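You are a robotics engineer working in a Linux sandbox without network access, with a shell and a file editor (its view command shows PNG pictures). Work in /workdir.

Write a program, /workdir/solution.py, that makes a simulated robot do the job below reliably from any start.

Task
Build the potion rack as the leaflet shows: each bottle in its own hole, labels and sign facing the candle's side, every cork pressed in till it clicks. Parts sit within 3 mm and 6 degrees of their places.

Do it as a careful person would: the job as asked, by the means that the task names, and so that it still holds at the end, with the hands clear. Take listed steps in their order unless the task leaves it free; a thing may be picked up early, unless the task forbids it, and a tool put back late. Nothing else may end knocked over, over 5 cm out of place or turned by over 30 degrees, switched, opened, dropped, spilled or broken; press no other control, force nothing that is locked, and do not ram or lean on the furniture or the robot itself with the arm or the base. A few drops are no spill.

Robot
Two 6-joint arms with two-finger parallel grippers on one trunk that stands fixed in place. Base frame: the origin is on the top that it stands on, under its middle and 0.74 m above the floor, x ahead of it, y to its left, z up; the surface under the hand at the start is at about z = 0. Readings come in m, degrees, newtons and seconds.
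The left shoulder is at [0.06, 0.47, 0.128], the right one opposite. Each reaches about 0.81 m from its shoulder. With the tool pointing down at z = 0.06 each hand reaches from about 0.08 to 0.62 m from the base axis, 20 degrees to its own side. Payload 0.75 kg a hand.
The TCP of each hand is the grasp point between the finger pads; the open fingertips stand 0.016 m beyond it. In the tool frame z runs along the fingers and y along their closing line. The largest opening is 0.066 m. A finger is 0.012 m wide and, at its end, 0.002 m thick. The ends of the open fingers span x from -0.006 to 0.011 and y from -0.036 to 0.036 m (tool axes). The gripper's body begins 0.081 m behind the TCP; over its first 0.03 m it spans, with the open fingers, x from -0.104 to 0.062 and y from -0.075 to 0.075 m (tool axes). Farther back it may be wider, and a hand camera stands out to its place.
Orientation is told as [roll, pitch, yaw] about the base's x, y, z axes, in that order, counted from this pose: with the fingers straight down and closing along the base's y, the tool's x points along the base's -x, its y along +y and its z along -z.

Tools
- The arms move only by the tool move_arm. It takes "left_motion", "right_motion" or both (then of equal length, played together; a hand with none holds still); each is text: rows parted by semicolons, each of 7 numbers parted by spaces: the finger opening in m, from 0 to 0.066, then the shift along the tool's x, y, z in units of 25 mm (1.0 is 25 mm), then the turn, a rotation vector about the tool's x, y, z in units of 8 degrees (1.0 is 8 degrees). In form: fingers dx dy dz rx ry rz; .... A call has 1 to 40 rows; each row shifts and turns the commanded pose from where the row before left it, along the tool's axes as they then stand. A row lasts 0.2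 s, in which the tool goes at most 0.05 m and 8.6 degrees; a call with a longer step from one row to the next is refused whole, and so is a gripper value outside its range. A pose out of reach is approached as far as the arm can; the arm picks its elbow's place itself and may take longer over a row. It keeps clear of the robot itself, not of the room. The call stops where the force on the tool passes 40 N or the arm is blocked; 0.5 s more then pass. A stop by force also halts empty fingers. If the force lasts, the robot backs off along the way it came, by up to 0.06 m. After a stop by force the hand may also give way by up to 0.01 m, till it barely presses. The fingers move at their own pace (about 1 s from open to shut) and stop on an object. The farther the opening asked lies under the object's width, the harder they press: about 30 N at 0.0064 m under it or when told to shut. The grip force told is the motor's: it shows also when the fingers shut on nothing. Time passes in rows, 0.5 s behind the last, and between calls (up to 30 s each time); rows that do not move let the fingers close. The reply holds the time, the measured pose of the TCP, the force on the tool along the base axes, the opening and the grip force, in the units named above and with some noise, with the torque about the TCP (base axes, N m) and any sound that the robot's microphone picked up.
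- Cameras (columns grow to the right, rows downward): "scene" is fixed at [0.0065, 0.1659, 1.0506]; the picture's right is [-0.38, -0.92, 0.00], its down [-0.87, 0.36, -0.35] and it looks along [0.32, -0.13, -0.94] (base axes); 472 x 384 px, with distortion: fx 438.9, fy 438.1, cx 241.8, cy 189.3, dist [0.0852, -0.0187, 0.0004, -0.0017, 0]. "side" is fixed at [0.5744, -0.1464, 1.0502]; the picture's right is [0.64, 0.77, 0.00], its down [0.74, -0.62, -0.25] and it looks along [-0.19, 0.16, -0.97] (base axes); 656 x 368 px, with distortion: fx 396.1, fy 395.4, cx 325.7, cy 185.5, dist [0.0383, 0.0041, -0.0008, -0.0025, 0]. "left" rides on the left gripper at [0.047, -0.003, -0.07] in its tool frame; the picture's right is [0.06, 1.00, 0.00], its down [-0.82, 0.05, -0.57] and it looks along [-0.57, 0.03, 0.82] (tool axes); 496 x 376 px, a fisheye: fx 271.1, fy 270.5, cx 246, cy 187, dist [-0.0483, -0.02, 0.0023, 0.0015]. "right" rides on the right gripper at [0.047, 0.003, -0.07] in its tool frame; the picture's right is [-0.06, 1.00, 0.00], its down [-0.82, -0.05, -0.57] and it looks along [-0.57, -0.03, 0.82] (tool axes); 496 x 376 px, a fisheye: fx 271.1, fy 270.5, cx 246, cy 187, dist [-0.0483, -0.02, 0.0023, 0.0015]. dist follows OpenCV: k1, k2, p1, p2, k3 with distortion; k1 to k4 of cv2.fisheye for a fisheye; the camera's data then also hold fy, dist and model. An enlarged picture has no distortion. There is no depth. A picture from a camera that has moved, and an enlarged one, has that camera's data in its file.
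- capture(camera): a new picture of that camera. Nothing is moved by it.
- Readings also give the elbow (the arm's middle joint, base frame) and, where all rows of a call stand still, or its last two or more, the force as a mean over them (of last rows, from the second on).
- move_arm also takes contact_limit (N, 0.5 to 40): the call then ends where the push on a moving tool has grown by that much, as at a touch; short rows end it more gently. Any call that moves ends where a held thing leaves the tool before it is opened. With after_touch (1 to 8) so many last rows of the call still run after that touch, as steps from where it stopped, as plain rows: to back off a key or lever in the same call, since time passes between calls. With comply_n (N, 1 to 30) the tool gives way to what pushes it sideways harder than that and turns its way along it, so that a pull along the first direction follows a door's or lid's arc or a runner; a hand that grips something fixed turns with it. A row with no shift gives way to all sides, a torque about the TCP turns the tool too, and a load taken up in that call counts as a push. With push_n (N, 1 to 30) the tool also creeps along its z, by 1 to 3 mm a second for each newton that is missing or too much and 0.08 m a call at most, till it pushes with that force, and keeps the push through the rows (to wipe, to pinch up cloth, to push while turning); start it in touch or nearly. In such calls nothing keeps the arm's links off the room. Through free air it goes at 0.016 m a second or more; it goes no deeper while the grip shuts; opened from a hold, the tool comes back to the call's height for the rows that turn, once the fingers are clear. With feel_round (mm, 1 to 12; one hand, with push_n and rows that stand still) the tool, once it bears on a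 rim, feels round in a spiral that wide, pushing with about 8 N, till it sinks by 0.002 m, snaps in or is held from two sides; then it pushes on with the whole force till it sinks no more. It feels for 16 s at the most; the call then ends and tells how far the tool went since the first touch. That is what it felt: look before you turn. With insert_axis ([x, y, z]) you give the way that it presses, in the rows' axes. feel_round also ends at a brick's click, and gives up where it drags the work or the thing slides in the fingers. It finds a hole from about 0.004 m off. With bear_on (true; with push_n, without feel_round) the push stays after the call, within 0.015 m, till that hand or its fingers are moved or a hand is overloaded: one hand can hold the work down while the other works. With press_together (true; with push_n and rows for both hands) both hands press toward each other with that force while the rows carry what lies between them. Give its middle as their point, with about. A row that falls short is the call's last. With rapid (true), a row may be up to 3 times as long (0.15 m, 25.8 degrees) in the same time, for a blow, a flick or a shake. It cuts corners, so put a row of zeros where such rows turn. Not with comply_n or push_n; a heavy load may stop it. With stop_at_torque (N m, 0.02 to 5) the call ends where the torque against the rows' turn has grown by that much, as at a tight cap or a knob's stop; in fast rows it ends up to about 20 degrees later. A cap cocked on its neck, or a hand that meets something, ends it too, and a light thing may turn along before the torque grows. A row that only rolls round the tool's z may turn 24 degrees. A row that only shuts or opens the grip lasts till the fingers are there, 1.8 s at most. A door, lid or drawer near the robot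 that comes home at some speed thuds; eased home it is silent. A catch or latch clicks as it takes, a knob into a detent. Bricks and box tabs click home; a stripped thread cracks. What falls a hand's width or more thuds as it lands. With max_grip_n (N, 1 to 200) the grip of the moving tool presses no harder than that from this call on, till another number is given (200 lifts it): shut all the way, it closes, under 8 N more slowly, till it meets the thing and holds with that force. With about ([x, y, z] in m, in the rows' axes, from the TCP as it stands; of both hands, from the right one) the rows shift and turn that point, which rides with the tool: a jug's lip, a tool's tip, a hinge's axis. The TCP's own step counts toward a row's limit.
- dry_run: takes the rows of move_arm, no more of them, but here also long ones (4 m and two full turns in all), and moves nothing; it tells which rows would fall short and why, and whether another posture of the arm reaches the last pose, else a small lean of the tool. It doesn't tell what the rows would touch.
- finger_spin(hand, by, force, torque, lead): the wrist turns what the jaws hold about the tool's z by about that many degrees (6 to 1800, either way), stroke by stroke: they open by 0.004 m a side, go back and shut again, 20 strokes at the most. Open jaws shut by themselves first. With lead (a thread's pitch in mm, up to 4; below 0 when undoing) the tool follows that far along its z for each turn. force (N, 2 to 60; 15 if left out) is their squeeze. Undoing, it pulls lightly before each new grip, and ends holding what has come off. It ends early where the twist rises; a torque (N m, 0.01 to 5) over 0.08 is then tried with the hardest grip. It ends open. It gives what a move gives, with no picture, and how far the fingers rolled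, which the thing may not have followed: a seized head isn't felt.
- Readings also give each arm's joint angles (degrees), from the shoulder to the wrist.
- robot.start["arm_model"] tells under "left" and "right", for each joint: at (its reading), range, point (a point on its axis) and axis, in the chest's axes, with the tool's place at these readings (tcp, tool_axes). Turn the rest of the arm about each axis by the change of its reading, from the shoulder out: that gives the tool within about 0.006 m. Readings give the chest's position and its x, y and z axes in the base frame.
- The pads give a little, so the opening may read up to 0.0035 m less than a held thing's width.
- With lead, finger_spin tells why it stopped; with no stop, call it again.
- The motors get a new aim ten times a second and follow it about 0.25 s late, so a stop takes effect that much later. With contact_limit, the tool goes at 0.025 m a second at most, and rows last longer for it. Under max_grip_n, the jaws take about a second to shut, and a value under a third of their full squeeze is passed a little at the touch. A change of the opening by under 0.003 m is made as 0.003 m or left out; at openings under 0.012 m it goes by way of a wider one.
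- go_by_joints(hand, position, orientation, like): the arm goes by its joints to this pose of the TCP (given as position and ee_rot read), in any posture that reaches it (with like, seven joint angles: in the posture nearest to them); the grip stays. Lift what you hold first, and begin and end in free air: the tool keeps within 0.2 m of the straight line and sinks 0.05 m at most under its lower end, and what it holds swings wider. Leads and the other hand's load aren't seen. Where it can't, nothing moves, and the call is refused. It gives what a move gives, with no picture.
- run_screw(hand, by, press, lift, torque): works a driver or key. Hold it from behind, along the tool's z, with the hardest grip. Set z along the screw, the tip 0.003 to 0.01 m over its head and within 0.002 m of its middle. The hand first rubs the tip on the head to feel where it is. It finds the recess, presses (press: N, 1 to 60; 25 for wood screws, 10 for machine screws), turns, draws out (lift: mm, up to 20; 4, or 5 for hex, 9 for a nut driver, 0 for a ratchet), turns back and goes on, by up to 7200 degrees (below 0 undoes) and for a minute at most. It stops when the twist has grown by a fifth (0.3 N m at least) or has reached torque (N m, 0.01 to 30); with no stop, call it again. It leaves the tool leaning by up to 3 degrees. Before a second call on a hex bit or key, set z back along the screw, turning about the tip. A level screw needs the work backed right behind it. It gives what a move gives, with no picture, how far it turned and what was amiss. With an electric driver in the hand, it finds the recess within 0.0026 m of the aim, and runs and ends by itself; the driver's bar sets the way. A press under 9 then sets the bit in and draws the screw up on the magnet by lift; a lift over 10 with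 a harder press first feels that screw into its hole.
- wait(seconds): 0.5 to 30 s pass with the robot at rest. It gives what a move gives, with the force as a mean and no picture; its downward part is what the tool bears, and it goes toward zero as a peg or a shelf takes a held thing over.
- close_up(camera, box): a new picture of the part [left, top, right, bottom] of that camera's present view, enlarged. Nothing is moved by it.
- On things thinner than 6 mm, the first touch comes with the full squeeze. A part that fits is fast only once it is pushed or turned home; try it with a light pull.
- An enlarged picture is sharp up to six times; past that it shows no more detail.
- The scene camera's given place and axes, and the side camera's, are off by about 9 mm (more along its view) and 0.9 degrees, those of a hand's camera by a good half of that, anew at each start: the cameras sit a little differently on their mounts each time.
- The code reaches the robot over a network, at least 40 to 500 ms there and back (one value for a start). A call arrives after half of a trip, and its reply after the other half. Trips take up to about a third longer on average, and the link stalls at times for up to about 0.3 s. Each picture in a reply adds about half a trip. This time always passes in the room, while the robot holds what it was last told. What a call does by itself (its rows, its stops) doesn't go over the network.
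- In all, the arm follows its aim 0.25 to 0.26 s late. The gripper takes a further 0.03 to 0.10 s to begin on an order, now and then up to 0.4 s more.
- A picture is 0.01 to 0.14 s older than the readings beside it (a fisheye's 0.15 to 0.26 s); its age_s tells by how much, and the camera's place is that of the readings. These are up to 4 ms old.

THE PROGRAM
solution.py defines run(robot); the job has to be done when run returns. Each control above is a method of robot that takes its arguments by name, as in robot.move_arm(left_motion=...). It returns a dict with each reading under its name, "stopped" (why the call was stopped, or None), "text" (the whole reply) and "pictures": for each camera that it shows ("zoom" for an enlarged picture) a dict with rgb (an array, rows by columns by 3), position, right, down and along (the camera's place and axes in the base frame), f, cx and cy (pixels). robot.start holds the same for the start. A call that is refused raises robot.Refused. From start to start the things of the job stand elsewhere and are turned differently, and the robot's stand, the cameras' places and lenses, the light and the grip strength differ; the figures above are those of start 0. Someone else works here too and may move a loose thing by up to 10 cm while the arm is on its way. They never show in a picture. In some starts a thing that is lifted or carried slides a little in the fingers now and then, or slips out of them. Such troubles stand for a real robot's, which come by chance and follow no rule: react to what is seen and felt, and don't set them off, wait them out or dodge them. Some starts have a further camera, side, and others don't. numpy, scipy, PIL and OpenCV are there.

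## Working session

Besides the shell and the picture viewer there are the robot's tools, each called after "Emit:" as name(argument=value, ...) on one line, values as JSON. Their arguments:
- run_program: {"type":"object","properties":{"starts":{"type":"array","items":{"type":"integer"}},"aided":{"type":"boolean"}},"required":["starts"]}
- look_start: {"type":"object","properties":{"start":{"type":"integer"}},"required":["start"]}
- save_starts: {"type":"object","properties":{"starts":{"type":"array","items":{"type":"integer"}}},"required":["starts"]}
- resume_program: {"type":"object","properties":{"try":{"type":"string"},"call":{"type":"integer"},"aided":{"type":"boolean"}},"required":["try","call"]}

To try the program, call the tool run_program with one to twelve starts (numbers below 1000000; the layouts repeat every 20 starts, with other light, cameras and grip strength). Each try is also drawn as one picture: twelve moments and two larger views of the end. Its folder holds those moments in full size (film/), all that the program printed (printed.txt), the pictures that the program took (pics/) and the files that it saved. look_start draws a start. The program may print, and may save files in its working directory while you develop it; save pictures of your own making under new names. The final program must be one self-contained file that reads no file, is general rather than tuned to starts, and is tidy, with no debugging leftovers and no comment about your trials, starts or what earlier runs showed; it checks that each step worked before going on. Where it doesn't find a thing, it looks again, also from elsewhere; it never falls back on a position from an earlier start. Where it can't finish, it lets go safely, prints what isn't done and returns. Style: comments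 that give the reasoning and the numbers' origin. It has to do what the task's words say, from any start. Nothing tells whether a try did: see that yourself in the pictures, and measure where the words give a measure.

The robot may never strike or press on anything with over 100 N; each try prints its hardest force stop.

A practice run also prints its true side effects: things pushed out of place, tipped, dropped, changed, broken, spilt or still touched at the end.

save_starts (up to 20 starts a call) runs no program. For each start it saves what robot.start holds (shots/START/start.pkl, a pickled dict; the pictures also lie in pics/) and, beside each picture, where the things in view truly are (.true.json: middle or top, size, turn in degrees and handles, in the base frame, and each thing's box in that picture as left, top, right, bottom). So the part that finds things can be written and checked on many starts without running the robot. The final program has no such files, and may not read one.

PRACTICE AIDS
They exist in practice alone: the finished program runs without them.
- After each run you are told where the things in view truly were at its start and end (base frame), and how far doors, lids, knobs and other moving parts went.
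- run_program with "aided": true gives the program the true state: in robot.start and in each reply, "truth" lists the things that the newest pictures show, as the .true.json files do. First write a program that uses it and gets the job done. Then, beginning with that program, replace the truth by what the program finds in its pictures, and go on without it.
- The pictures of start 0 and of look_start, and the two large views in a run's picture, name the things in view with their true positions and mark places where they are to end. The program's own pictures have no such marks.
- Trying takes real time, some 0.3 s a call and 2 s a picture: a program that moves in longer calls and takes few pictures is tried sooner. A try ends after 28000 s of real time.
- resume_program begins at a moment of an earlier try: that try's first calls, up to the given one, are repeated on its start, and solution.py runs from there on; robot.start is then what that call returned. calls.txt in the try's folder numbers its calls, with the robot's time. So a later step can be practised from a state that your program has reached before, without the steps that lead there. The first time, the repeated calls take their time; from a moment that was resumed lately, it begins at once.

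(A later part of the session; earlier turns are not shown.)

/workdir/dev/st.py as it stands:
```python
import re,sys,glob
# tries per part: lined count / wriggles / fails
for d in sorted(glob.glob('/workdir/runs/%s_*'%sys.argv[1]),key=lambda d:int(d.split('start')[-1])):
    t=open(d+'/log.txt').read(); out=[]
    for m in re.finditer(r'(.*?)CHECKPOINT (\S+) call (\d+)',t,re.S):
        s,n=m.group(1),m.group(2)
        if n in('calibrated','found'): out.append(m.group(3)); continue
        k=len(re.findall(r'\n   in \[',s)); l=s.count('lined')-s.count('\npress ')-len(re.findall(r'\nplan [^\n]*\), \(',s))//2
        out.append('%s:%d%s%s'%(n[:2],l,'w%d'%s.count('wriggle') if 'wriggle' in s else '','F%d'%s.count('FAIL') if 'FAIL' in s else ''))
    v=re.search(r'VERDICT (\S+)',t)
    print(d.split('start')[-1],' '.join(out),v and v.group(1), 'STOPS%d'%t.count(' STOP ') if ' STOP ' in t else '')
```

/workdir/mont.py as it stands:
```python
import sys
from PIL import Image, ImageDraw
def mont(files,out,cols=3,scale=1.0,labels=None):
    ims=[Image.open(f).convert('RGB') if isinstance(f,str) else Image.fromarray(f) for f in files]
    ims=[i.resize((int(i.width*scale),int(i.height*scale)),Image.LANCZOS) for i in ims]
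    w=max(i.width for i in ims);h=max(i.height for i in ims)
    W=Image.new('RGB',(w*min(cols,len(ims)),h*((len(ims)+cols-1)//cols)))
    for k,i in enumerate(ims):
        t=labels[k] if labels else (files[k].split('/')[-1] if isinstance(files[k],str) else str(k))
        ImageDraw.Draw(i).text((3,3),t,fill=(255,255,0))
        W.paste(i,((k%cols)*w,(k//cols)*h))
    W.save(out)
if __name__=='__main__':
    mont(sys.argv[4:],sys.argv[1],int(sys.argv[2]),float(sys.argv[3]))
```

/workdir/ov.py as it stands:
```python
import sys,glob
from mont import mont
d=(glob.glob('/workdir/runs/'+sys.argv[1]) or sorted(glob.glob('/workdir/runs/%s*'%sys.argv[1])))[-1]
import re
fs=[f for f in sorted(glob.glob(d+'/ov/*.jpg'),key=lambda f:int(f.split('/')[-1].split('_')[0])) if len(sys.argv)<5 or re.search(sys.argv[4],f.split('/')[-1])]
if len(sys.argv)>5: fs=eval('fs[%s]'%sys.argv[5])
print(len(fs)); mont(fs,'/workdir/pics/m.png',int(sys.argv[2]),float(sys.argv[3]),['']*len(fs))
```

Emit:
run_program(starts=[22,23,24,25,26,28,29,30,32,34,35,39], aided=true)

```text
start 22: the program ran to its end; ended at 1299 s after 907 calls; force stops 0; side effects: none; picture: runs/064_start22/film.png
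truly, at the start (base frame, m): rack end middle [0.41, 0.225, 0.069], turned -90.0 degrees; rack end middle [0.41, -0.355, 0.069], turned -90.0 degrees; holed shelf middle [0.187, -0.065, 0.018], turned -90.0 degrees; potion bottle middle [0.545, 0.264, 0.033], turned 115.0 degrees; potion bottle middle [0.277, -0.384, 0.041], turned -90.0 degrees; potion bottle middle [0.407, 0.13, 0.041], turned -55.0 degrees; potion bottle middle [0.092, -0.14, 0.033], turned -40.0 degrees; potions sign middle [0.42, -0.065, 0.027], turned -90.0 degrees; resin candle middle [0.343, -0.345, 0.038], turned -7.0 degrees; cork stopper middle [0.205, 0.262, 0.018], turned -107.0 degrees; cork stopper middle [0.444, -0.321, 0.018], turned 57.0 degrees; cork stopper middle [0.255, 0.087, 0.018], turned 158.0 degrees; cork stopper middle [0.353, -0.188, 0.018], turned -80.0 degrees; potion rack plinth middle [0.285, -0.065, 0.015], turned -90.0 degrees; potion project board middle [0.305, -0.065, 0.008], turned -90.0 degrees; purple t-shirt middle [0.283, 0.429, 0.032], its own corners (two of the hem, then the upper outer ends) [[0.204, 0.425, 0.001], [0.276, 0.433, 0.001], [0.332, 0.331, 0.001], [0.228, 0.506, 0.001]], the middle of its top edge [0.367, 0.407, 0.005], 20% lying open
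truly, at the end (base frame, m): rack end middle [0.296, 0.032, 0.074], turned -90.0 degrees; rack end middle [0.296, -0.162, 0.074], turned -90.0 degrees; holed shelf middle [0.296, -0.065, 0.041], turned -90.0 degrees; potion bottle middle [0.297, 0.005, 0.054], turned -90.0 degrees; potion bottle middle [0.296, -0.042, 0.054], turned -90.0 degrees; potion bottle middle [0.296, -0.088, 0.054], turned -90.0 degrees; potion bottle middle [0.297, -0.134, 0.054], turned -90.0 degrees; potions sign middle [0.296, -0.065, 0.132], turned -90.0 degrees; resin candle middle [0.256, -0.127, 0.042], turned 7.0 degrees; cork stopper middle [0.297, 0.005, 0.089], turned 166.0 degrees; cork stopper middle [0.297, -0.134, 0.089], turned -58.0 degrees; cork stopper middle [0.296, -0.042, 0.089], turned 160.0 degrees; cork stopper middle [0.296, -0.088, 0.089], turned 88.0 degrees; purple t-shirt middle [0.283, 0.429, 0.032], its own corners (two of the hem, then the upper outer ends) [[0.204, 0.425, 0.001], [0.276, 0.433, 0.001], [0.332, 0.331, 0.001], [0.228, 0.506, 0.001]], the middle of its top edge [0.367, 0.407, 0.005], 20% lying open; cotton napkin middle [0.304, -0.538, 0.023], its own corners [[0.31, -0.548, 0.001], [0.264, -0.634, 0.001], [0.329, -0.564, 0.001], [0.351, -0.416, 0.001]], 21% lying open; potion rack plinth middle [0.285, -0.065, 0.015], turned -90.0 degrees
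VERDICT ok 907 70

start 23: the program ran to its end; ended at 1448 s after 1021 calls; force stops 0; side effects: none; picture: runs/064_start23/film.png
truly, at the start (base frame, m): rack end middle [0.46, 0.275, 0.069], turned -90.0 degrees; rack end middle [0.46, -0.305, 0.069], turned -90.0 degrees; holed shelf middle [0.237, -0.015, 0.018], turned -90.0 degrees; potion bottle middle [0.591, 0.251, 0.033], turned 141.0 degrees; potion bottle middle [0.316, -0.231, 0.041], turned -61.0 degrees; potion bottle middle [0.58, 0.322, 0.033], turned 30.0 degrees; potion bottle middle [0.512, -0.405, 0.033], turned -102.0 degrees; potions sign middle [0.47, -0.015, 0.027], turned -90.0 degrees; resin candle middle [0.469, -0.185, 0.038], turned 45.0 degrees; cork stopper middle [0.421, 0.191, 0.018], turned -19.0 degrees; cork stopper middle [0.394, -0.287, 0.018], turned -171.0 degrees; cork stopper middle [0.105, 0.049, 0.01], turned -32.0 degrees; cork stopper middle [0.421, -0.083, 0.018], turned -57.0 degrees; potion rack plinth middle [0.335, -0.015, 0.015], turned -90.0 degrees; potion project board middle [0.355, -0.015, 0.008], turned -90.0 degrees; potion leaflet middle [0.616, -0.015, 0.133], turned -90.0 degrees
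truly, at the end (base frame, m): rack end middle [0.347, 0.083, 0.074], turned -90.0 degrees; rack end middle [0.347, -0.112, 0.074], turned -90.0 degrees; holed shelf middle [0.348, -0.015, 0.041], turned -90.0 degrees; potion bottle middle [0.348, 0.054, 0.054], turned -90.0 degrees; potion bottle middle [0.348, 0.008, 0.054], turned -90.0 degrees; potion bottle middle [0.348, -0.038, 0.054], turned -90.0 degrees; potion bottle middle [0.347, -0.084, 0.054], turned -90.0 degrees; potions sign middle [0.347, -0.014, 0.132], turned -90.0 degrees; resin candle middle [0.306, -0.077, 0.042], turned -30.0 degrees; cork stopper middle [0.348, 0.054, 0.089], turned 10.0 degrees; cork stopper middle [0.347, -0.084, 0.089], turned -76.0 degrees; cork stopper middle [0.348, 0.008, 0.089], turned 106.0 degrees; cork stopper middle [0.348, -0.038, 0.089], turned -104.0 degrees; purple t-shirt middle [0.333, 0.479, 0.032], its own corners (two of the hem, then the upper outer ends) [[0.254, 0.475, 0.001], [0.326, 0.483, 0.001], [0.382, 0.381, 0.001], [0.278, 0.556, 0.001]], the middle of its top edge [0.417, 0.457, 0.005], 20% lying open; cotton napkin middle [0.354, -0.488, 0.023], its own corners [[0.36, -0.498, 0.001], [0.314, -0.584, 0.001], [0.379, -0.514, 0.001], [0.401, -0.366, 0.001]], 21% lying open; potion rack plinth middle [0.335, -0.015, 0.015], turned -90.0 degrees
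VERDICT ok 1021 75

start 24: the program ran to its end; ended at 1379 s after 900 calls; force stops 0; side effects: none; picture: runs/064_start24/film.png
truly, at the start (base frame, m): rack end middle [0.46, 0.225, 0.069], turned -90.0 degrees; rack end middle [0.46, -0.355, 0.069], turned -90.0 degrees; holed shelf middle [0.237, -0.065, 0.018], turned -90.0 degrees; potion bottle middle [0.236, 0.254, 0.041], turned -106.0 degrees; potion bottle middle [0.295, -0.388, 0.041], turned -84.0 degrees; potion bottle middle [0.314, 0.29, 0.036], turned 29.0 degrees; potion bottle middle [0.231, -0.435, 0.015], turned -136.0 degrees; potions sign middle [0.47, -0.065, 0.027], turned -90.0 degrees; resin candle middle [0.339, -0.305, 0.038], turned 24.0 degrees; cork stopper middle [0.419, 0.298, 0.01], turned 130.0 degrees; cork stopper middle [0.398, -0.366, 0.018], turned 96.0 degrees; cork stopper middle [0.572, 0.226, 0.01], turned 41.0 degrees; cork stopper middle [0.334, -0.223, 0.018], turned -139.0 degrees; potion rack plinth middle [0.335, -0.065, 0.015], turned -90.0 degrees; potion project board middle [0.355, -0.065, 0.008], turned -90.0 degrees; purple t-shirt middle [0.333, 0.429, 0.032], its own corners (two of the hem, then the upper outer ends) [[0.254, 0.425, 0.001], [0.326, 0.433, 0.001], [0.382, 0.331, 0.001], [0.278, 0.506, 0.001]], the middle of its top edge [0.417, 0.407, 0.005], 20% lying open
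truly, at the end (base frame, m): rack end middle [0.346, 0.032, 0.074], turned -90.0 degrees; rack end middle [0.346, -0.162, 0.074], turned -90.0 degrees; holed shelf middle [0.346, -0.065, 0.041], turned -90.0 degrees; potion bottle middle [0.346, 0.004, 0.054], turned -90.0 degrees; potion bottle middle [0.345, -0.042, 0.054], turned -90.0 degrees; potion bottle middle [0.346, -0.088, 0.054], turned -90.0 degrees; potion bottle middle [0.346, -0.135, 0.054], turned -90.0 degrees; potions sign middle [0.346, -0.064, 0.132], turned -90.0 degrees; resin candle middle [0.306, -0.127, 0.042], turned 9.0 degrees; cork stopper middle [0.346, 0.004, 0.089], turned 42.0 degrees; cork stopper middle [0.346, -0.135, 0.089], turned -160.0 degrees; cork stopper middle [0.345, -0.042, 0.089], turned 41.0 degrees; cork stopper middle [0.346, -0.088, 0.089], turned 120.0 degrees; purple t-shirt middle [0.333, 0.429, 0.032], its own corners (two of the hem, then the upper outer ends) [[0.254, 0.425, 0.001], [0.326, 0.433, 0.001], [0.382, 0.331, 0.001], [0.278, 0.506, 0.001]], the middle of its top edge [0.417, 0.407, 0.005], 20% lying open; cotton napkin middle [0.354, -0.538, 0.023], its own corners [[0.36, -0.548, 0.001], [0.314, -0.634, 0.001], [0.379, -0.564, 0.001], [0.401, -0.416, 0.001]], 21% lying open; potion rack plinth middle [0.334, -0.065, 0.015], turned -90.0 degrees
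VERDICT ok 900 64

start 25: the program ran to its end; ended at 1481 s after 1171 calls; force stops 0; side effects: none; picture: runs/064_start25/film.png
truly, at the start (base frame, m): rack end middle [0.46, 0.275, 0.069], turned -90.0 degrees; rack end middle [0.46, -0.305, 0.069], turned -90.0 degrees; holed shelf middle [0.237, -0.015, 0.018], turned -90.0 degrees; potion bottle middle [0.489, 0.204, 0.041], turned -100.0 degrees; potion bottle middle [0.155, -0.353, 0.015], turned 108.0 degrees; potion bottle middle [0.276, 0.282, 0.041], turned -104.0 degrees; potion bottle middle [0.414, -0.147, 0.041], turned 101.0 degrees; potions sign middle [0.47, -0.015, 0.027], turned -90.0 degrees; resin candle middle [0.405, -0.27, 0.038], turned -135.0 degrees; cork stopper middle [0.149, -0.09, 0.01], turned 67.0 degrees; cork stopper middle [0.577, -0.267, 0.01], turned 175.0 degrees; cork stopper middle [0.512, 0.309, 0.018], turned 172.0 degrees; cork stopper middle [0.519, -0.262, 0.018], turned -136.0 degrees; potion rack plinth middle [0.335, -0.015, 0.015], turned -90.0 degrees; potion project board middle [0.355, -0.015, 0.008], turned -90.0 degrees; potion leaflet middle [0.616, -0.015, 0.133], turned -90.0 degrees
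truly, at the end (base frame, m): rack end middle [0.347, 0.082, 0.074], turned -90.0 degrees; rack end middle [0.347, -0.111, 0.074], turned -90.0 degrees; holed shelf middle [0.347, -0.015, 0.041], turned -90.0 degrees; potion bottle middle [0.346, 0.054, 0.054], turned -90.0 degrees; potion bottle middle [0.155, -0.353, 0.015], turned 108.0 degrees; potion bottle middle [0.276, 0.282, 0.041], turned -104.0 degrees; potion bottle middle [0.414, -0.147, 0.041], turned 101.0 degrees; potions sign middle [0.47, -0.015, 0.027], turned -90.0 degrees; resin candle middle [0.405, -0.27, 0.038], turned -135.0 degrees; cork stopper middle [0.149, -0.09, 0.01], turned 67.0 degrees; cork stopper middle [0.577, -0.267, 0.01], turned 175.0 degrees; cork stopper middle [0.512, 0.309, 0.018], turned 172.0 degrees; cork stopper middle [0.519, -0.262, 0.018], turned -136.0 degrees; purple t-shirt middle [0.333, 0.479, 0.032], its own corners (two of the hem, then the upper outer ends) [[0.254, 0.475, 0.001], [0.326, 0.483, 0.001], [0.382, 0.381, 0.001], [0.278, 0.556, 0.001]], the middle of its top edge [0.417, 0.457, 0.005], 20% lying open; cotton napkin middle [0.354, -0.488, 0.023], its own corners [[0.36, -0.498, 0.001], [0.314, -0.584, 0.001], [0.379, -0.514, 0.001], [0.401, -0.366, 0.001]], 21% lying open; potion rack plinth middle [0.335, -0.015, 0.015], turned -90.0 degrees
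Stopped: the purple bottle could not be set in its place
Not done: purple bottle, red bottle, blue bottle, cork of the green bottle, cork of the purple bottle, cork of the red bottle, cork of the blue bottle, sign, candle
VERDICT BAD 1171 56

start 26: the program ran to its end; ended at 201 s after 110 calls; force stops 0; side effects: none; picture: runs/064_start26/film.png
truly, at the start (base frame, m): rack end middle [0.46, 0.275, 0.069], turned -90.0 degrees; rack end middle [0.46, -0.305, 0.069], turned -90.0 degrees; holed shelf middle [0.237, -0.015, 0.018], turned -90.0 degrees; potion bottle middle [0.144, 0.225, 0.015], turned 76.0 degrees; potion bottle middle [0.587, -0.27, 0.033], turned 95.0 degrees; potion bottle middle [0.495, 0.233, 0.041], turned -138.0 degrees; potion bottle middle [0.258, -0.31, 0.041], turned 91.0 degrees; potions sign middle [0.47, -0.015, 0.027], turned -90.0 degrees; resin candle middle [0.553, -0.368, 0.03], turned 77.0 degrees; cork stopper middle [0.352, 0.24, 0.018], turned 25.0 degrees; cork stopper middle [0.423, -0.163, 0.018], turned -66.0 degrees; cork stopper middle [0.402, 0.234, 0.018], turned 116.0 degrees; cork stopper middle [0.268, -0.148, 0.018], turned 73.0 degrees; potion rack plinth middle [0.335, -0.015, 0.015], turned -90.0 degrees; potion project board middle [0.355, -0.015, 0.008], turned -90.0 degrees; potion leaflet middle [0.616, -0.015, 0.133], turned -90.0 degrees
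truly, at the end (base frame, m): rack end middle [0.46, 0.275, 0.069], turned -90.0 degrees; rack end middle [0.46, -0.305, 0.069], turned -90.0 degrees; holed shelf middle [0.237, -0.015, 0.018], turned -90.0 degrees; potion bottle middle [0.144, 0.225, 0.015], turned 76.0 degrees; potion bottle middle [0.587, -0.27, 0.033], turned 95.0 degrees; potion bottle middle [0.495, 0.233, 0.041], turned -138.0 degrees; potion bottle middle [0.258, -0.31, 0.041], turned 91.0 degrees; potions sign middle [0.47, -0.015, 0.027], turned -90.0 degrees; resin candle middle [0.553, -0.368, 0.03], turned 77.0 degrees; cork stopper middle [0.352, 0.24, 0.018], turned 25.0 degrees; cork stopper middle [0.423, -0.163, 0.018], turned -66.0 degrees; cork stopper middle [0.402, 0.234, 0.018], turned 116.0 degrees; cork stopper middle [0.268, -0.148, 0.018], turned 73.0 degrees; purple t-shirt middle [0.333, 0.479, 0.032], its own corners (two of the hem, then the upper outer ends) [[0.254, 0.475, 0.001], [0.326, 0.483, 0.001], [0.382, 0.381, 0.001], [0.278, 0.556, 0.001]], the middle of its top edge [0.417, 0.457, 0.005], 20% lying open; cotton napkin middle [0.354, -0.488, 0.023], its own corners [[0.36, -0.498, 0.001], [0.314, -0.584, 0.001], [0.379, -0.514, 0.001], [0.401, -0.366, 0.001]], 21% lying open; potion rack plinth middle [0.335, -0.015, 0.015], turned -90.0 degrees
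Stopped: the left camera gives too few clear views of the kit
Not done: right end, left end, shelf, green bottle, purple bottle, red bottle, blue bottle, cork of the green bottle, cork of the purple bottle, cork of the red bottle, cork of the blue bottle, sign, candle
VERDICT BAD 110 9

start 28: the program ran to its end; ended at 1535 s after 1080 calls; force stops 0; side effects: none; picture: runs/064_start28/film.png
truly, at the start (base frame, m): rack end middle [0.46, 0.275, 0.069], turned -90.0 degrees; rack end middle [0.46, -0.305, 0.069], turned -90.0 degrees; holed shelf middle [0.237, -0.015, 0.018], turned -90.0 degrees; potion bottle middle [0.131, 0.251, 0.015], turned -8.0 degrees; potion bottle middle [0.244, -0.264, 0.041], turned -46.0 degrees; potion bottle middle [0.244, 0.147, 0.041], turned -79.0 degrees; potion bottle middle [0.351, -0.165, 0.041], turned 22.0 degrees; potions sign middle [0.47, -0.015, 0.027], turned -90.0 degrees; resin candle middle [0.194, -0.209, 0.038], turned -150.0 degrees; cork stopper middle [0.286, 0.375, 0.01], turned 28.0 degrees; cork stopper middle [0.307, -0.314, 0.018], turned -132.0 degrees; cork stopper middle [0.273, 0.252, 0.018], turned -153.0 degrees; cork stopper middle [0.484, -0.215, 0.018], turned -32.0 degrees; potion rack plinth middle [0.335, -0.015, 0.015], turned -90.0 degrees; potion project board middle [0.355, -0.015, 0.008], turned -90.0 degrees; potion leaflet middle [0.616, -0.015, 0.133], turned -90.0 degrees
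truly, at the end (base frame, m): rack end middle [0.346, 0.082, 0.074], turned -90.0 degrees; rack end middle [0.346, -0.112, 0.074], turned -90.0 degrees; holed shelf middle [0.346, -0.016, 0.041], turned -90.0 degrees; potion bottle middle [0.346, 0.053, 0.054], turned -90.0 degrees; potion bottle middle [0.346, 0.008, 0.054], turned -90.0 degrees; potion bottle middle [0.345, -0.039, 0.054], turned -90.0 degrees; potion bottle middle [0.346, -0.085, 0.054], turned -90.0 degrees; potions sign middle [0.346, -0.015, 0.132], turned -90.0 degrees; resin candle middle [0.306, -0.077, 0.042], turned 122.0 degrees; cork stopper middle [0.346, 0.053, 0.089], turned 29.0 degrees; cork stopper middle [0.346, -0.085, 0.089], turned 107.0 degrees; cork stopper middle [0.346, 0.008, 0.089], turned -115.0 degrees; cork stopper middle [0.345, -0.039, 0.089], turned -75.0 degrees; purple t-shirt middle [0.333, 0.48, 0.032], its own corners (two of the hem, then the upper outer ends) [[0.254, 0.475, 0.001], [0.326, 0.483, 0.001], [0.382, 0.381, 0.001], [0.278, 0.556, 0.001]], the middle of its top edge [0.417, 0.457, 0.005], 20% lying open; cotton napkin middle [0.354, -0.488, 0.023], its own corners [[0.36, -0.498, 0.001], [0.314, -0.584, 0.001], [0.379, -0.514, 0.001], [0.401, -0.366, 0.001]], 21% lying open; potion rack plinth middle [0.334, -0.015, 0.015], turned -90.0 degrees
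VERDICT ok 1080 77

start 29: the program ran to its end; ended at 1653 s after 1089 calls; force stops 0; side effects: none; picture: runs/064_start29/film.png
truly, at the start (base frame, m): rack end middle [0.41, 0.225, 0.069], turned -90.0 degrees; rack end middle [0.41, -0.355, 0.069], turned -90.0 degrees; holed shelf middle [0.187, -0.065, 0.018], turned -90.0 degrees; potion bottle middle [0.222, 0.12, 0.041], turned -90.0 degrees; potion bottle middle [0.331, -0.297, 0.041], turned -108.0 degrees; potion bottle middle [0.169, 0.121, 0.041], turned -37.0 degrees; potion bottle middle [0.096, -0.126, 0.033], turned 92.0 degrees; potions sign middle [0.42, -0.065, 0.027], turned -90.0 degrees; resin candle middle [0.402, -0.223, 0.038], turned 100.0 degrees; cork stopper middle [0.356, 0.239, 0.018], turned 136.0 degrees; cork stopper middle [0.313, -0.216, 0.018], turned -97.0 degrees; cork stopper middle [0.492, 0.304, 0.01], turned -16.0 degrees; cork stopper middle [0.346, -0.246, 0.018], turned 178.0 degrees; potion rack plinth middle [0.285, -0.065, 0.015], turned -90.0 degrees; potion project board middle [0.305, -0.065, 0.008], turned -90.0 degrees; potion leaflet middle [0.566, -0.065, 0.133], turned -90.0 degrees
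truly, at the end (base frame, m): rack end middle [0.296, 0.032, 0.074], turned -90.0 degrees; rack end middle [0.297, -0.162, 0.074], turned -90.0 degrees; holed shelf middle [0.296, -0.065, 0.041], turned -90.0 degrees; potion bottle middle [0.296, 0.005, 0.054], turned -90.0 degrees; potion bottle middle [0.296, -0.042, 0.054], turned -90.0 degrees; potion bottle middle [0.297, -0.088, 0.054], turned -90.0 degrees; potion bottle middle [0.296, -0.134, 0.054], turned -90.0 degrees; potions sign middle [0.296, -0.065, 0.132], turned -90.0 degrees; resin candle middle [0.256, -0.127, 0.042], turned 86.0 degrees; cork stopper middle [0.296, -0.042, 0.089], turned 32.0 degrees; cork stopper middle [0.297, -0.088, 0.089], turned 112.0 degrees; cork stopper middle [0.296, 0.005, 0.089], turned -120.0 degrees; cork stopper middle [0.296, -0.134, 0.089], turned -180.0 degrees; purple t-shirt middle [0.283, 0.429, 0.032], its own corners (two of the hem, then the upper outer ends) [[0.204, 0.425, 0.001], [0.276, 0.433, 0.001], [0.332, 0.331, 0.001], [0.228, 0.506, 0.001]], the middle of its top edge [0.367, 0.407, 0.005], 20% lying open; cotton napkin middle [0.304, -0.538, 0.023], its own corners [[0.31, -0.548, 0.001], [0.264, -0.634, 0.001], [0.329, -0.564, 0.001], [0.351, -0.416, 0.001]], 21% lying open; potion rack plinth middle [0.284, -0.065, 0.015], turned -90.0 degrees
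VERDICT ok 1089 82

start 30: the program ran to its end; ended at 1593 s after 1002 calls; force stops 0; side effects: none; picture: runs/064_start30/film.png
truly, at the start (base frame, m): rack end middle [0.46, 0.225, 0.069], turned -90.0 degrees; rack end middle [0.46, -0.355, 0.069], turned -90.0 degrees; holed shelf middle [0.237, -0.065, 0.018], turned -90.0 degrees; potion bottle middle [0.296, 0.201, 0.041], turned -64.0 degrees; potion bottle middle [0.448, -0.207, 0.041], turned -95.0 degrees; potion bottle middle [0.124, 0.034, 0.033], turned -78.0 degrees; potion bottle middle [0.384, -0.262, 0.041], turned -156.0 degrees; potions sign middle [0.47, -0.065, 0.027], turned -90.0 degrees; resin candle middle [0.343, -0.31, 0.038], turned 15.0 degrees; cork stopper middle [0.411, 0.11, 0.018], turned 31.0 degrees; cork stopper middle [0.389, -0.355, 0.018], turned 5.0 degrees; cork stopper middle [0.195, 0.113, 0.018], turned 99.0 degrees; cork stopper middle [0.17, -0.173, 0.01], turned -154.0 degrees; potion rack plinth middle [0.335, -0.065, 0.015], turned -90.0 degrees; potion project board middle [0.355, -0.065, 0.008], turned -90.0 degrees; potion leaflet middle [0.616, -0.065, 0.133], turned -90.0 degrees
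truly, at the end (base frame, m): rack end middle [0.346, 0.032, 0.074], turned -90.0 degrees; rack end middle [0.347, -0.162, 0.074], turned -90.0 degrees; holed shelf middle [0.346, -0.065, 0.041], turned -90.0 degrees; potion bottle middle [0.345, 0.003, 0.054], turned -90.0 degrees; potion bottle middle [0.345, -0.043, 0.054], turned -90.0 degrees; potion bottle middle [0.346, -0.089, 0.054], turned -90.0 degrees; potion bottle middle [0.346, -0.135, 0.054], turned -90.0 degrees; potions sign middle [0.346, -0.064, 0.132], turned -90.0 degrees; resin candle middle [0.306, -0.127, 0.042], turned -135.0 degrees; cork stopper middle [0.345, -0.043, 0.089], turned 44.0 degrees; cork stopper middle [0.346, -0.135, 0.089], turned -159.0 degrees; cork stopper middle [0.345, 0.003, 0.089], turned 171.0 degrees; cork stopper middle [0.346, -0.089, 0.089], turned 65.0 degrees; purple t-shirt middle [0.333, 0.429, 0.032], its own corners (two of the hem, then the upper outer ends) [[0.254, 0.425, 0.001], [0.326, 0.433, 0.001], [0.382, 0.331, 0.001], [0.278, 0.506, 0.001]], the middle of its top edge [0.417, 0.407, 0.005], 20% lying open; cotton napkin middle [0.354, -0.538, 0.023], its own corners [[0.36, -0.548, 0.001], [0.314, -0.634, 0.001], [0.379, -0.564, 0.001], [0.401, -0.416, 0.001]], 21% lying open; potion rack plinth middle [0.335, -0.065, 0.015], turned -90.0 degrees
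VERDICT ok 1002 69

start 32: the program ran to its end; ended at 938 s after 1074 calls; force stops 0; side effects: none; picture: runs/064_start32/film.png
truly, at the start (base frame, m): rack end middle [0.41, 0.225, 0.069], turned -90.0 degrees; rack end middle [0.41, -0.355, 0.069], turned -90.0 degrees; holed shelf middle [0.187, -0.065, 0.018], turned -90.0 degrees; potion bottle middle [0.223, 0.308, 0.015], turned -36.0 degrees; potion bottle middle [0.208, -0.28, 0.041], turned -76.0 degrees; potion bottle middle [0.299, 0.322, 0.016], turned -102.0 degrees; potion bottle middle [0.166, -0.379, 0.041], turned 172.0 degrees; potions sign middle [0.42, -0.065, 0.027], turned -90.0 degrees; resin candle middle [0.357, -0.247, 0.038], turned -117.0 degrees; cork stopper middle [0.404, 0.2, 0.018], turned -92.0 degrees; cork stopper middle [0.345, -0.307, 0.018], turned -164.0 degrees; cork stopper middle [0.304, 0.094, 0.018], turned -103.0 degrees; cork stopper middle [0.171, -0.228, 0.018], turned 27.0 degrees; cotton napkin middle [0.304, -0.538, 0.023], its own corners [[0.31, -0.548, 0.001], [0.264, -0.635, 0.001], [0.329, -0.564, 0.001], [0.351, -0.416, 0.001]], 21% lying open; potion rack plinth middle [0.285, -0.065, 0.015], turned -90.0 degrees; potion project board middle [0.305, -0.065, 0.008], turned -90.0 degrees
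truly, at the end (base frame, m): rack end middle [0.296, 0.032, 0.074], turned -90.0 degrees; rack end middle [0.297, -0.162, 0.074], turned -90.0 degrees; holed shelf middle [0.297, -0.065, 0.041], turned -90.0 degrees; potion bottle middle [0.297, 0.003, 0.054], turned -90.0 degrees; potion bottle middle [0.297, -0.043, 0.054], turned -90.0 degrees; potion bottle middle [0.297, -0.089, 0.054], turned -90.0 degrees; potion bottle middle [0.166, -0.379, 0.041], turned 172.0 degrees; potions sign middle [0.42, -0.065, 0.027], turned -90.0 degrees; resin candle middle [0.357, -0.247, 0.038], turned -117.0 degrees; cork stopper middle [0.404, 0.2, 0.018], turned -92.0 degrees; cork stopper middle [0.345, -0.307, 0.018], turned -164.0 degrees; cork stopper middle [0.304, 0.094, 0.018], turned -103.0 degrees; cork stopper middle [0.171, -0.228, 0.018], turned 27.0 degrees; purple t-shirt middle [0.283, 0.43, 0.031], its own corners (two of the hem, then the upper outer ends) [[0.204, 0.425, 0.001], [0.276, 0.433, 0.001], [0.333, 0.332, 0.001], [0.228, 0.506, 0.001]], the middle of its top edge [0.367, 0.407, 0.005], 20% lying open; cotton napkin middle [0.304, -0.538, 0.023], its own corners [[0.31, -0.548, 0.001], [0.264, -0.635, 0.001], [0.329, -0.564, 0.001], [0.351, -0.416, 0.001]], 21% lying open; potion rack plinth middle [0.285, -0.065, 0.015], turned -90.0 degrees
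Stopped: the blue bottle could not be set in its place
Not done: blue bottle, cork of the green bottle, cork of the purple bottle, cork of the red bottle, cork of the blue bottle, sign, candle
VERDICT BAD 1074 55

start 34: the program ran to its end; ended at 1707 s after 944 calls; force stops 0; side effects: none; picture: runs/064_start34/film.png
truly, at the start (base frame, m): rack end middle [0.46, 0.275, 0.069], turned -90.0 degrees; rack end middle [0.46, -0.305, 0.069], turned -90.0 degrees; holed shelf middle [0.237, -0.015, 0.018], turned -90.0 degrees; potion bottle middle [0.361, 0.304, 0.041], turned -26.0 degrees; potion bottle middle [0.42, -0.118, 0.041], turned 35.0 degrees; potion bottle middle [0.369, 0.143, 0.041], turned 178.0 degrees; potion bottle middle [0.147, -0.211, 0.015], turned 29.0 degrees; potions sign middle [0.47, -0.015, 0.027], turned -90.0 degrees; resin candle middle [0.394, -0.325, 0.038], turned 177.0 degrees; cork stopper middle [0.576, 0.248, 0.01], turned -143.0 degrees; cork stopper middle [0.181, -0.251, 0.01], turned -53.0 degrees; cork stopper middle [0.215, 0.128, 0.018], turned -8.0 degrees; cork stopper middle [0.133, -0.34, 0.01], turned 38.0 degrees; potion rack plinth middle [0.335, -0.015, 0.015], turned -90.0 degrees; potion project board middle [0.355, -0.015, 0.008], turned -90.0 degrees; potion leaflet middle [0.616, -0.015, 0.133], turned -90.0 degrees
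truly, at the end (base frame, m): rack end middle [0.348, 0.082, 0.074], turned -90.0 degrees; rack end middle [0.348, -0.112, 0.074], turned -90.0 degrees; holed shelf middle [0.348, -0.015, 0.041], turned -90.0 degrees; potion bottle middle [0.347, 0.054, 0.054], turned -90.0 degrees; potion bottle middle [0.347, 0.008, 0.054], turned -90.0 degrees; potion bottle middle [0.348, -0.038, 0.054], turned -90.0 degrees; potion bottle middle [0.347, -0.084, 0.054], turned -91.0 degrees; potions sign middle [0.47, -0.015, 0.027], turned -90.0 degrees; resin candle middle [0.394, -0.325, 0.038], turned 177.0 degrees; cork stopper middle [0.576, 0.248, 0.01], turned -143.0 degrees; cork stopper middle [0.181, -0.251, 0.01], turned -53.0 degrees; cork stopper middle [0.215, 0.128, 0.018], turned -8.0 degrees; cork stopper middle [0.133, -0.34, 0.01], turned 38.0 degrees; purple t-shirt middle [0.333, 0.479, 0.032], its own corners (two of the hem, then the upper outer ends) [[0.254, 0.475, 0.001], [0.326, 0.483, 0.001], [0.382, 0.381, 0.001], [0.278, 0.556, 0.001]], the middle of its top edge [0.417, 0.457, 0.005], 20% lying open; cotton napkin middle [0.354, -0.488, 0.023], its own corners [[0.36, -0.498, 0.001], [0.314, -0.585, 0.001], [0.379, -0.514, 0.001], [0.401, -0.366, 0.001]], 21% lying open; potion rack plinth middle [0.335, -0.015, 0.015], turned -90.0 degrees
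Stopped: the blue bottle is not to be found
Not done: blue bottle, cork of the green bottle, cork of the purple bottle, cork of the red bottle, cork of the blue bottle, sign, candle
VERDICT BAD 944 103

start 35: the program ran to its end; ended at 1357 s after 981 calls; force stops 0; side effects: none; picture: runs/064_start35/film.png
truly, at the start (base frame, m): rack end middle [0.46, 0.275, 0.069], turned -90.0 degrees; rack end middle [0.46, -0.305, 0.069], turned -90.0 degrees; holed shelf middle [0.237, -0.015, 0.018], turned -90.0 degrees; potion bottle middle [0.314, 0.364, 0.015], turned -121.0 degrees; potion bottle middle [0.512, -0.384, 0.033], turned -69.0 degrees; potion bottle middle [0.133, 0.085, 0.033], turned -101.0 degrees; potion bottle middle [0.106, -0.095, 0.033], turned -147.0 degrees; potions sign middle [0.47, -0.015, 0.027], turned -90.0 degrees; resin candle middle [0.423, -0.104, 0.038], turned 68.0 degrees; cork stopper middle [0.23, 0.168, 0.018], turned 65.0 degrees; cork stopper middle [0.377, -0.337, 0.018], turned -44.0 degrees; cork stopper middle [0.303, 0.137, 0.018], turned 6.0 degrees; cork stopper middle [0.214, -0.231, 0.018], turned 150.0 degrees; potion rack plinth middle [0.335, -0.015, 0.015], turned -90.0 degrees; potion project board middle [0.355, -0.015, 0.008], turned -90.0 degrees; potion leaflet middle [0.616, -0.015, 0.133], turned -90.0 degrees
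truly, at the end (base frame, m): rack end middle [0.347, 0.083, 0.074], turned -90.0 degrees; rack end middle [0.347, -0.111, 0.074], turned -90.0 degrees; holed shelf middle [0.347, -0.014, 0.041], turned -90.0 degrees; potion bottle middle [0.346, 0.056, 0.054], turned -90.0 degrees; potion bottle middle [0.347, 0.01, 0.054], turned -90.0 degrees; potion bottle middle [0.346, -0.037, 0.054], turned -90.0 degrees; potion bottle middle [0.346, -0.083, 0.054], turned -90.0 degrees; potions sign middle [0.346, -0.014, 0.132], turned -90.0 degrees; resin candle middle [0.306, -0.076, 0.042], turned -44.0 degrees; cork stopper middle [0.346, 0.056, 0.089], turned -145.0 degrees; cork stopper middle [0.346, -0.083, 0.089], turned 74.0 degrees; cork stopper middle [0.347, 0.01, 0.089], turned -18.0 degrees; cork stopper middle [0.346, -0.037, 0.089], turned 76.0 degrees; purple t-shirt middle [0.333, 0.481, 0.031], its own corners (two of the hem, then the upper outer ends) [[0.254, 0.475, 0.001], [0.326, 0.483, 0.001], [0.382, 0.382, 0.001], [0.278, 0.556, 0.001]], the middle of its top edge [0.417, 0.457, 0.005], 20% lying open; cotton napkin middle [0.354, -0.488, 0.023], its own corners [[0.36, -0.498, 0.001], [0.314, -0.584, 0.001], [0.379, -0.514, 0.001], [0.401, -0.366, 0.001]], 21% lying open; potion rack plinth middle [0.335, -0.014, 0.015], turned -90.0 degrees
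VERDICT ok 981 63

start 39: the program ran to its end; ended at 1305 s after 922 calls; force stops 1, the hardest at 41 N; side effects: pk napkin was pushed out of place; po candle is still touched; picture: runs/064_start39/film.png
truly, at the start (base frame, m): rack end middle [0.41, 0.225, 0.069], turned -90.0 degrees; rack end middle [0.41, -0.355, 0.069], turned -90.0 degrees; holed shelf middle [0.187, -0.065, 0.018], turned -90.0 degrees; potion bottle middle [0.391, 0.31, 0.015], turned 128.0 degrees; potion bottle middle [0.293, -0.233, 0.041], turned -109.0 degrees; potion bottle middle [0.351, 0.245, 0.041], turned 12.0 degrees; potion bottle middle [0.264, -0.364, 0.041], turned -38.0 degrees; potions sign middle [0.42, -0.065, 0.027], turned -90.0 degrees; resin candle middle [0.361, -0.439, 0.01], turned -1.0 degrees; cork stopper middle [0.392, 0.174, 0.018], turned -105.0 degrees; cork stopper middle [0.372, -0.313, 0.018], turned 75.0 degrees; cork stopper middle [0.163, 0.121, 0.018], turned -112.0 degrees; cork stopper middle [0.245, -0.228, 0.018], turned 85.0 degrees; potion rack plinth middle [0.285, -0.065, 0.015], turned -90.0 degrees; potion project board middle [0.305, -0.065, 0.008], turned -90.0 degrees; potion leaflet middle [0.566, -0.065, 0.133], turned -90.0 degrees
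truly, at the end (base frame, m): rack end middle [0.296, 0.032, 0.074], turned -90.0 degrees; rack end middle [0.297, -0.162, 0.074], turned -90.0 degrees; holed shelf middle [0.297, -0.064, 0.041], turned -90.0 degrees; potion bottle middle [0.296, 0.005, 0.054], turned -90.0 degrees; potion bottle middle [0.297, -0.041, 0.054], turned -90.0 degrees; potion bottle middle [0.297, -0.088, 0.054], turned -91.0 degrees; potion bottle middle [0.297, -0.133, 0.054], turned -90.0 degrees; potions sign middle [0.297, -0.065, 0.132], turned -90.0 degrees; resin candle middle [0.187, -0.321, 0.12], turned 63.0 degrees; cork stopper middle [0.296, 0.005, 0.089], turned 150.0 degrees; cork stopper middle [0.297, -0.133, 0.089], turned 104.0 degrees; cork stopper middle [0.297, -0.041, 0.089], turned -97.0 degrees; cork stopper middle [0.297, -0.088, 0.089], turned 69.0 degrees; cotton napkin middle [0.266, -0.473, 0.02], its own corners [[0.311, -0.543, 0.001], [0.285, -0.625, 0.001], [0.29, -0.456, 0.001], [0.274, -0.348, 0.019]], 25% lying open; purple t-shirt middle [0.283, 0.43, 0.031], its own corners (two of the hem, then the upper outer ends) [[0.204, 0.425, 0.001], [0.276, 0.433, 0.001], [0.332, 0.331, 0.001], [0.228, 0.506, 0.001]], the middle of its top edge [0.367, 0.407, 0.005], 20% lying open; potion rack plinth middle [0.285, -0.065, 0.015], turned -90.0 degrees
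Stopped: the candle could not be set in its place
Not done: candle
The right hand is not parked: stopped in row 1 (right hand): the force on the tool passed its limit at 41 N (the readings are from after the stop); the commanded pose is now the measured one
VERDICT BAD 922 68
```

```bash
cd /workdir; python3 dev/st.py 064 | cut -c1-160; echo == 25; awk '/CHECKPOINT green_bottle/{f=1} f' runs/064_start25/log.txt | grep -v dry | cut -c1-200 | head -14;  grep -c dry runs/064_start25/log.txt; echo == 32; awk '/CHECKPOINT red_bottle/{f=1} f' runs/064_start32/log.txt | grep -v dry | cut -c1-200| head -12; grep -c dry runs/064_start32/log.txt; echo == 26; grep -E "cal left|skip" runs/064_start26/log.txt | cut -c1-120
```

```text
22 106 166 ri:1 le:1 sh:1 gr:2 pu:1 re:1 bl:1 co:1 co:1 co:1 co:1F1 si:1 ca:1 ok 
23 105 197 ri:1w1 le:1 sh:1 gr:1F1 pu:1 re:1 bl:1 co:1 co:2 co:1 co:1F1 si:1 ca:1 ok 
24 105 162 ri:1 le:1 sh:1 gr:1 pu:1 re:1 bl:1 co:1 co:1F1 co:1 co:1 si:1F1 ca:1 ok 
25 105 153 ri:1w1 le:1 sh:48F3 gr:1 BAD 
26  BAD 
28 102 174 ri:4 le:1F1 sh:1 gr:1 pu:1 re:1 bl:2 co:1 co:1 co:1 co:2 si:1 ca:3 ok 
29 105 209 ri:3 le:2 sh:7 gr:1 pu:1 re:1 bl:1 co:2 co:1 co:1 co:1 si:1 ca:1 ok 
30 105 147 ri:1 le:2 sh:1 gr:2 pu:1 re:1 bl:1 co:1 co:1 co:1 co:1F1 si:1F1 ca:2 ok 
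32 103 151 ri:1 le:1w1 sh:1 gr:1 pu:1 re:1 BAD 
34 105 166 ri:1 le:1 sh:1 gr:2w5 pu:1 re:1 BAD 
35 102 168 ri:1 le:1 sh:2 gr:1 pu:1 re:1 bl:1 co:1 co:1 co:1 co:1 si:1 ca:2 ok 
39 105 174 ri:1 le:1 sh:1 gr:1 pu:1F1 re:1 bl:1 co:1 co:1 co:1 co:1 si:1 BAD STOPS2
== 25
CHECKPOINT green_bottle call 1110
  FAIL purple bottle 1112 no hand can bring the purple bottle to its place
  FAIL purple bottle 1116 no hand can bring the purple bottle to its place
  FAIL purple bottle 1120 no hand can bring the purple bottle to its place
  FAIL purple bottle 1124 no hand can bring the purple bottle to its place
  FAIL purple bottle 1128 no hand can bring the purple bottle to its place
  FAIL purple bottle 1132 no hand can bring the purple bottle to its place
  FAIL purple bottle 1136 no hand can bring the purple bottle to its place
  FAIL purple bottle 1140 no hand can bring the purple bottle to its place
  FAIL purple bottle 1144 no hand can bring the purple bottle to its place
  FAIL purple bottle 1148 no hand can bring the purple bottle to its place
  FAIL purple bottle 1152 no hand can bring the purple bottle to its place
  FAIL purple bottle 1156 no hand can bring the purple bottle to its place
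  FAIL purple bottle 1160 no hand can bring the purple bottle to its place
28
== 32
CHECKPOINT red_bottle call 505
   [506] TRUTH potion bottle [297.0, -89.0, 54.0] -90.0 0
   pre blue bottle 0.83 0.77 194 [ 0.05  0.23  0.34 -0.42  0.    0.75]
   strokes 0.46 0.017
   strokes 0.22 0.187
  FAIL blue bottle 547 no hand can bring the blue bottle to its place
  FAIL blue bottle 587 no hand can bring the blue bottle to its place
  FAIL blue bottle 627 no hand can bring the blue bottle to its place
  FAIL blue bottle 667 no hand can bring the blue bottle to its place
  FAIL blue bottle 707 no hand can bring the blue bottle to its place
  FAIL blue bottle 747 no hand can bring the blue bottle to its place
  FAIL blue bottle 787 no hand can bring the blue bottle to its place
532
== 26
   cal left False 0.67 226 [ 1.18  0.53 -0.91  9.91  6.17 -1.12]
   cal left True 1.0 188 [ 0.29 -0.17 -0.05 -2.2   0.55  0.3 ]
   cal left False 0.62 219 [ 1.39  0.74 -0.78  7.63  6.68 -1.94]
   cal left True 0.99 245 [ 0.    0.07  0.01 -0.13 -0.02  0.15]
   cal left False 0.62 196 [ 0.98  0.37 -1.53  1.9   3.79 -4.02]
   cal left False 0.6 149 [ 1.63 -0.02 -0.83  6.47  5.9  -6.5 ]
   cal left False 0.61 177 [ 1.17 -0.29 -1.18  4.55  4.83 -3.45]
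   cal left False 0.59 244 [ 0.67  0.3  -1.09  5.09  5.78 -1.45]
   cal left False 0.48 172 [ 0.87  0.53 -1.24  7.06  4.16 -0.05]
   cal left False 0.61 224 [ 1.07 -0.49 -1.24  7.26  3.5   0.02]
   cal left False 0.98 166 [ 0.84  0.93 -0.85  2.35  6.27 -2.48]
   cal left False 0.72 176 [ 0.49 -0.32 -0.05 -0.73  0.03 -4.19]
   cal left False 0.76 158 [ 0.13  0.07  0.11  0.76 -0.41  0.18]
   cal left False 0.8 272 [-0.42  0.02 -0.17 -1.4  -0.42  1.97]
```

```bash
cd /workdir && echo == 34; awk '/CHECKPOINT red_bottle/{f=1} f' runs/064_start34/log.txt | grep -vE "dry|tile|tone|TRUTH" | cut -c1-200 | head -24; echo == 25;  awk '/CHECKPOINT left_end/{f=1} /CHECKPOINT shelf/{f=0} f' runs/064_start25/log.txt | grep -vE "dry|TRUTH|plinth|  rack" | cut -c1-170 | head -24; python3 ov.py 064_start26 4 0.6 'cal' 14:26 | tail -1
```

```text
== 34
CHECKPOINT red_bottle call 531
   pre blue bottle 0.96 0.87 214 [ 0.24  0.17  0.28 -1.    0.59 -0.4 ]
   strokes 0.69 0.007
   strokes 0.66 0.357
plan blue bottle inf [('right', [-90.0, 105.0], 0.3, 0.2, [283.0, -187.0, 23.0], 90), ('right', [-0.0, -45.0], 1.8, 1.8, [283.0, -220.0, 8.0], 0), ('right', [-90.0, 0.0], 0.0, 0.1, [347.0, -78.0, 21.0
   pre blue bottle 0.96 0.85 212 [-0.21 -0.58 -0.65  1.33 -1.24  0.65]
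   at grasp [ 0.44 -0.11  0.05  0.27  1.39  1.35] 1 [ 0.11  0.03  0.1  -0.12  0.49  0.21]
   hold blue bottle 0.89 0.81 [-0.09 -0.02  0.13  0.16 -0.2  -0.6 ] 0.0289
plan blue bottle inf [('right', [-90.0, 105.0], 0.0, 0.2, [283.0, -187.0, 23.0], 90), ('right', [-0.0, -45.0], 1.8, 1.8, [283.0, -220.0, 8.0], 0), ('right', [-90.0, 0.0], 0.0, 0.1, [347.0, -78.0, 21.0
   hold blue bottle 0.93 0.8 [-0.16 -0.47  0.17 -0.02 -0.17 -0.21] 0.0289
      sink [-0.  -0.1  0.7] [-0.2 -0.2 -0. ] [-0.1  0.  -0.4] [-0.   0.1 -0.7] [-3.7 -4.2 11.8]
   pre blue bottle 0.99 0.89 217 [ 0.03 -0.64 -0.18  0.39 -0.09 -0.83]
plan blue bottle 8.89 [('right', [-90.0, 38.0], 2.4, 3.5, [347.0, -78.0, 21.0], 0)]
   pre blue bottle 0.86 0.78 211 [-0.08  0.16 -0.14 -0.85  0.67  0.68]
   at grasp [ 0.17 -0.36  0.08  1.09 -0.08  1.53] 2 [ 0.05 -0.31  0.06  1.07  0.31  0.51]
   hold blue bottle 0.82 0.71 [-0.25  0.26 -0.02  0.22 -0.13 -0.37] 0.029
plan blue bottle 6.77 [('right', [-90.0, 38.0], 0.0, 3.8, [347.0, -78.0, 21.0], 0)]
   route 0.92 [11.0, np.float64(4.0)]
   rack right 0.82 [ 0.11  0.06 -0.05  0.02  0.05 -0.05]
   plinth 1.0 [-0.07  0.04 -0.49  0.  ]
   hold blue bottle 0.81 0.74 [-0.24  0.14  0.01  0.52 -0.17 -0.24] 0.029
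   host shelf 1.0 [-0.14 -0.   -0.01]
      lined 12      sink [0.8 0.4 3.2] [1.2 0.6 3.7] [0.9 1.5 2.8] [ 0.6  1.1 -0.8] [ 0.2  0.3 -5.5] [-2.7 -2.2  0.7]
   hold blue bottle 0.83 0.75 [-0.3  -0.02  0.02 -0.43 -0.09  0.25] 0.029
== 25
CHECKPOINT left_end call 245
plan shelf 6.0 [('right', [-0.0, -10.0], 1.4, 1.6, [354.0, -14.0, 39.0], 0)]
   pre shelf 0.85 0.78 493 [ 0.07 -0.09 -0.12  0.69  0.17 -0.14]
   at grasp [-0.14  0.15  0.16 -1.86 -0.2  -1.06] 5 [ 0.05 -0.05 -0.12  0.08 -0.13 -1.05]
   hold shelf 0.89 0.85 [ 0.04  0.08 -0.08 -0.01 -0.07 -0.12] 0.0137
plan shelf 4.56 [('right', [-0.0, -10.0], 0.0, 1.6, [354.0, -14.0, 39.0], 0)]
   hold shelf 0.93 0.91 [ 0.21 -0.01 -0.07  0.2  -0.23 -0.27] 0.0137
   host right end 0.72 [-0.1  -0.02  0.01]
   host left end 0.75 [0.1  0.24 0.01]
      lined 4      sink [ 0.  -0.5  1.4] [ 0.1 -1.7  1.6] [ 0.4 -0.9  1.7] [ 0.7 -1.2  0.2] [ 1.  -1.1  0.1] [-2.9 -5.6  2.4]
      lined 5      sink [-0.  -0.   1.4] [0.8 1.6 1.3] [0.8 1.2 0.1] [ 0.9  1.2 -0. ] [1.1 2.4 0. ] [-0.4 -0.4 10.8]
      lined 23      sink [0.3 1.4 4.2] [0.4 0.4 3.3] [0.4 0.2 0.9] [ 0.5  0.4 -0. ] [ 0.4  0.2 -0.1] [-4.3 -8.5  1.7]
   hold shelf 0.91 0.88 [ 0.23  0.03  0.1   0.02 -0.2  -0.07] 0.0137
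   host right end 0.7 [-0.06 -0.05 -0.01]
   host left end 0.73 [0.16 0.27 0.01]
      lined 3      sink [-0.1 -0.   3.6] [ 0.6  0.  -0.1] [ 1.3  1.2 -1.3] [ 1.4  1.  -3.8] [ 1.2  0.3 -6.3] [-2.4 -4.6  1.3]
   hold shelf 0.93 0.92 [-3.24  0.17  0.75 -0.3  -0.03 -0.57] 0.0137
   in [ 3.62  0.58 -0.42  1.57  0.52 -6.  ]
   LEVEL
      lined 14      sink [-0.1  0.4  4. ] [-0.   1.7  4.5] [-0.1  1.4  2.2] [-0.9  0.6  1. ] [-0.4  1.8 -0.3] [-0.6  1.2 -0.5] [-0.4  1.7 -0.6] [-0.8 -1.1  5.8]
   hold shelf 0.92 0.89 [ 0.19 -0.22 -0.02 -0.15 -0.32 -0.38] 0.0137
   host right end 0.74 [-0.13 -0.    0.01]
   host left end 0.72 [0.25 0.3  0.02]
      lined 14      sink [0.  0.3 4.4] [1.3 1.2 3.9] [1.7 1.3 4. ] [1.3 0.3 0.1] [ 1.7  1.3 -0.1] [ 2.   1.7 -0.2] [ 2.   1.7 -0.2] [-0.5 -1.8  7.6]
12
```

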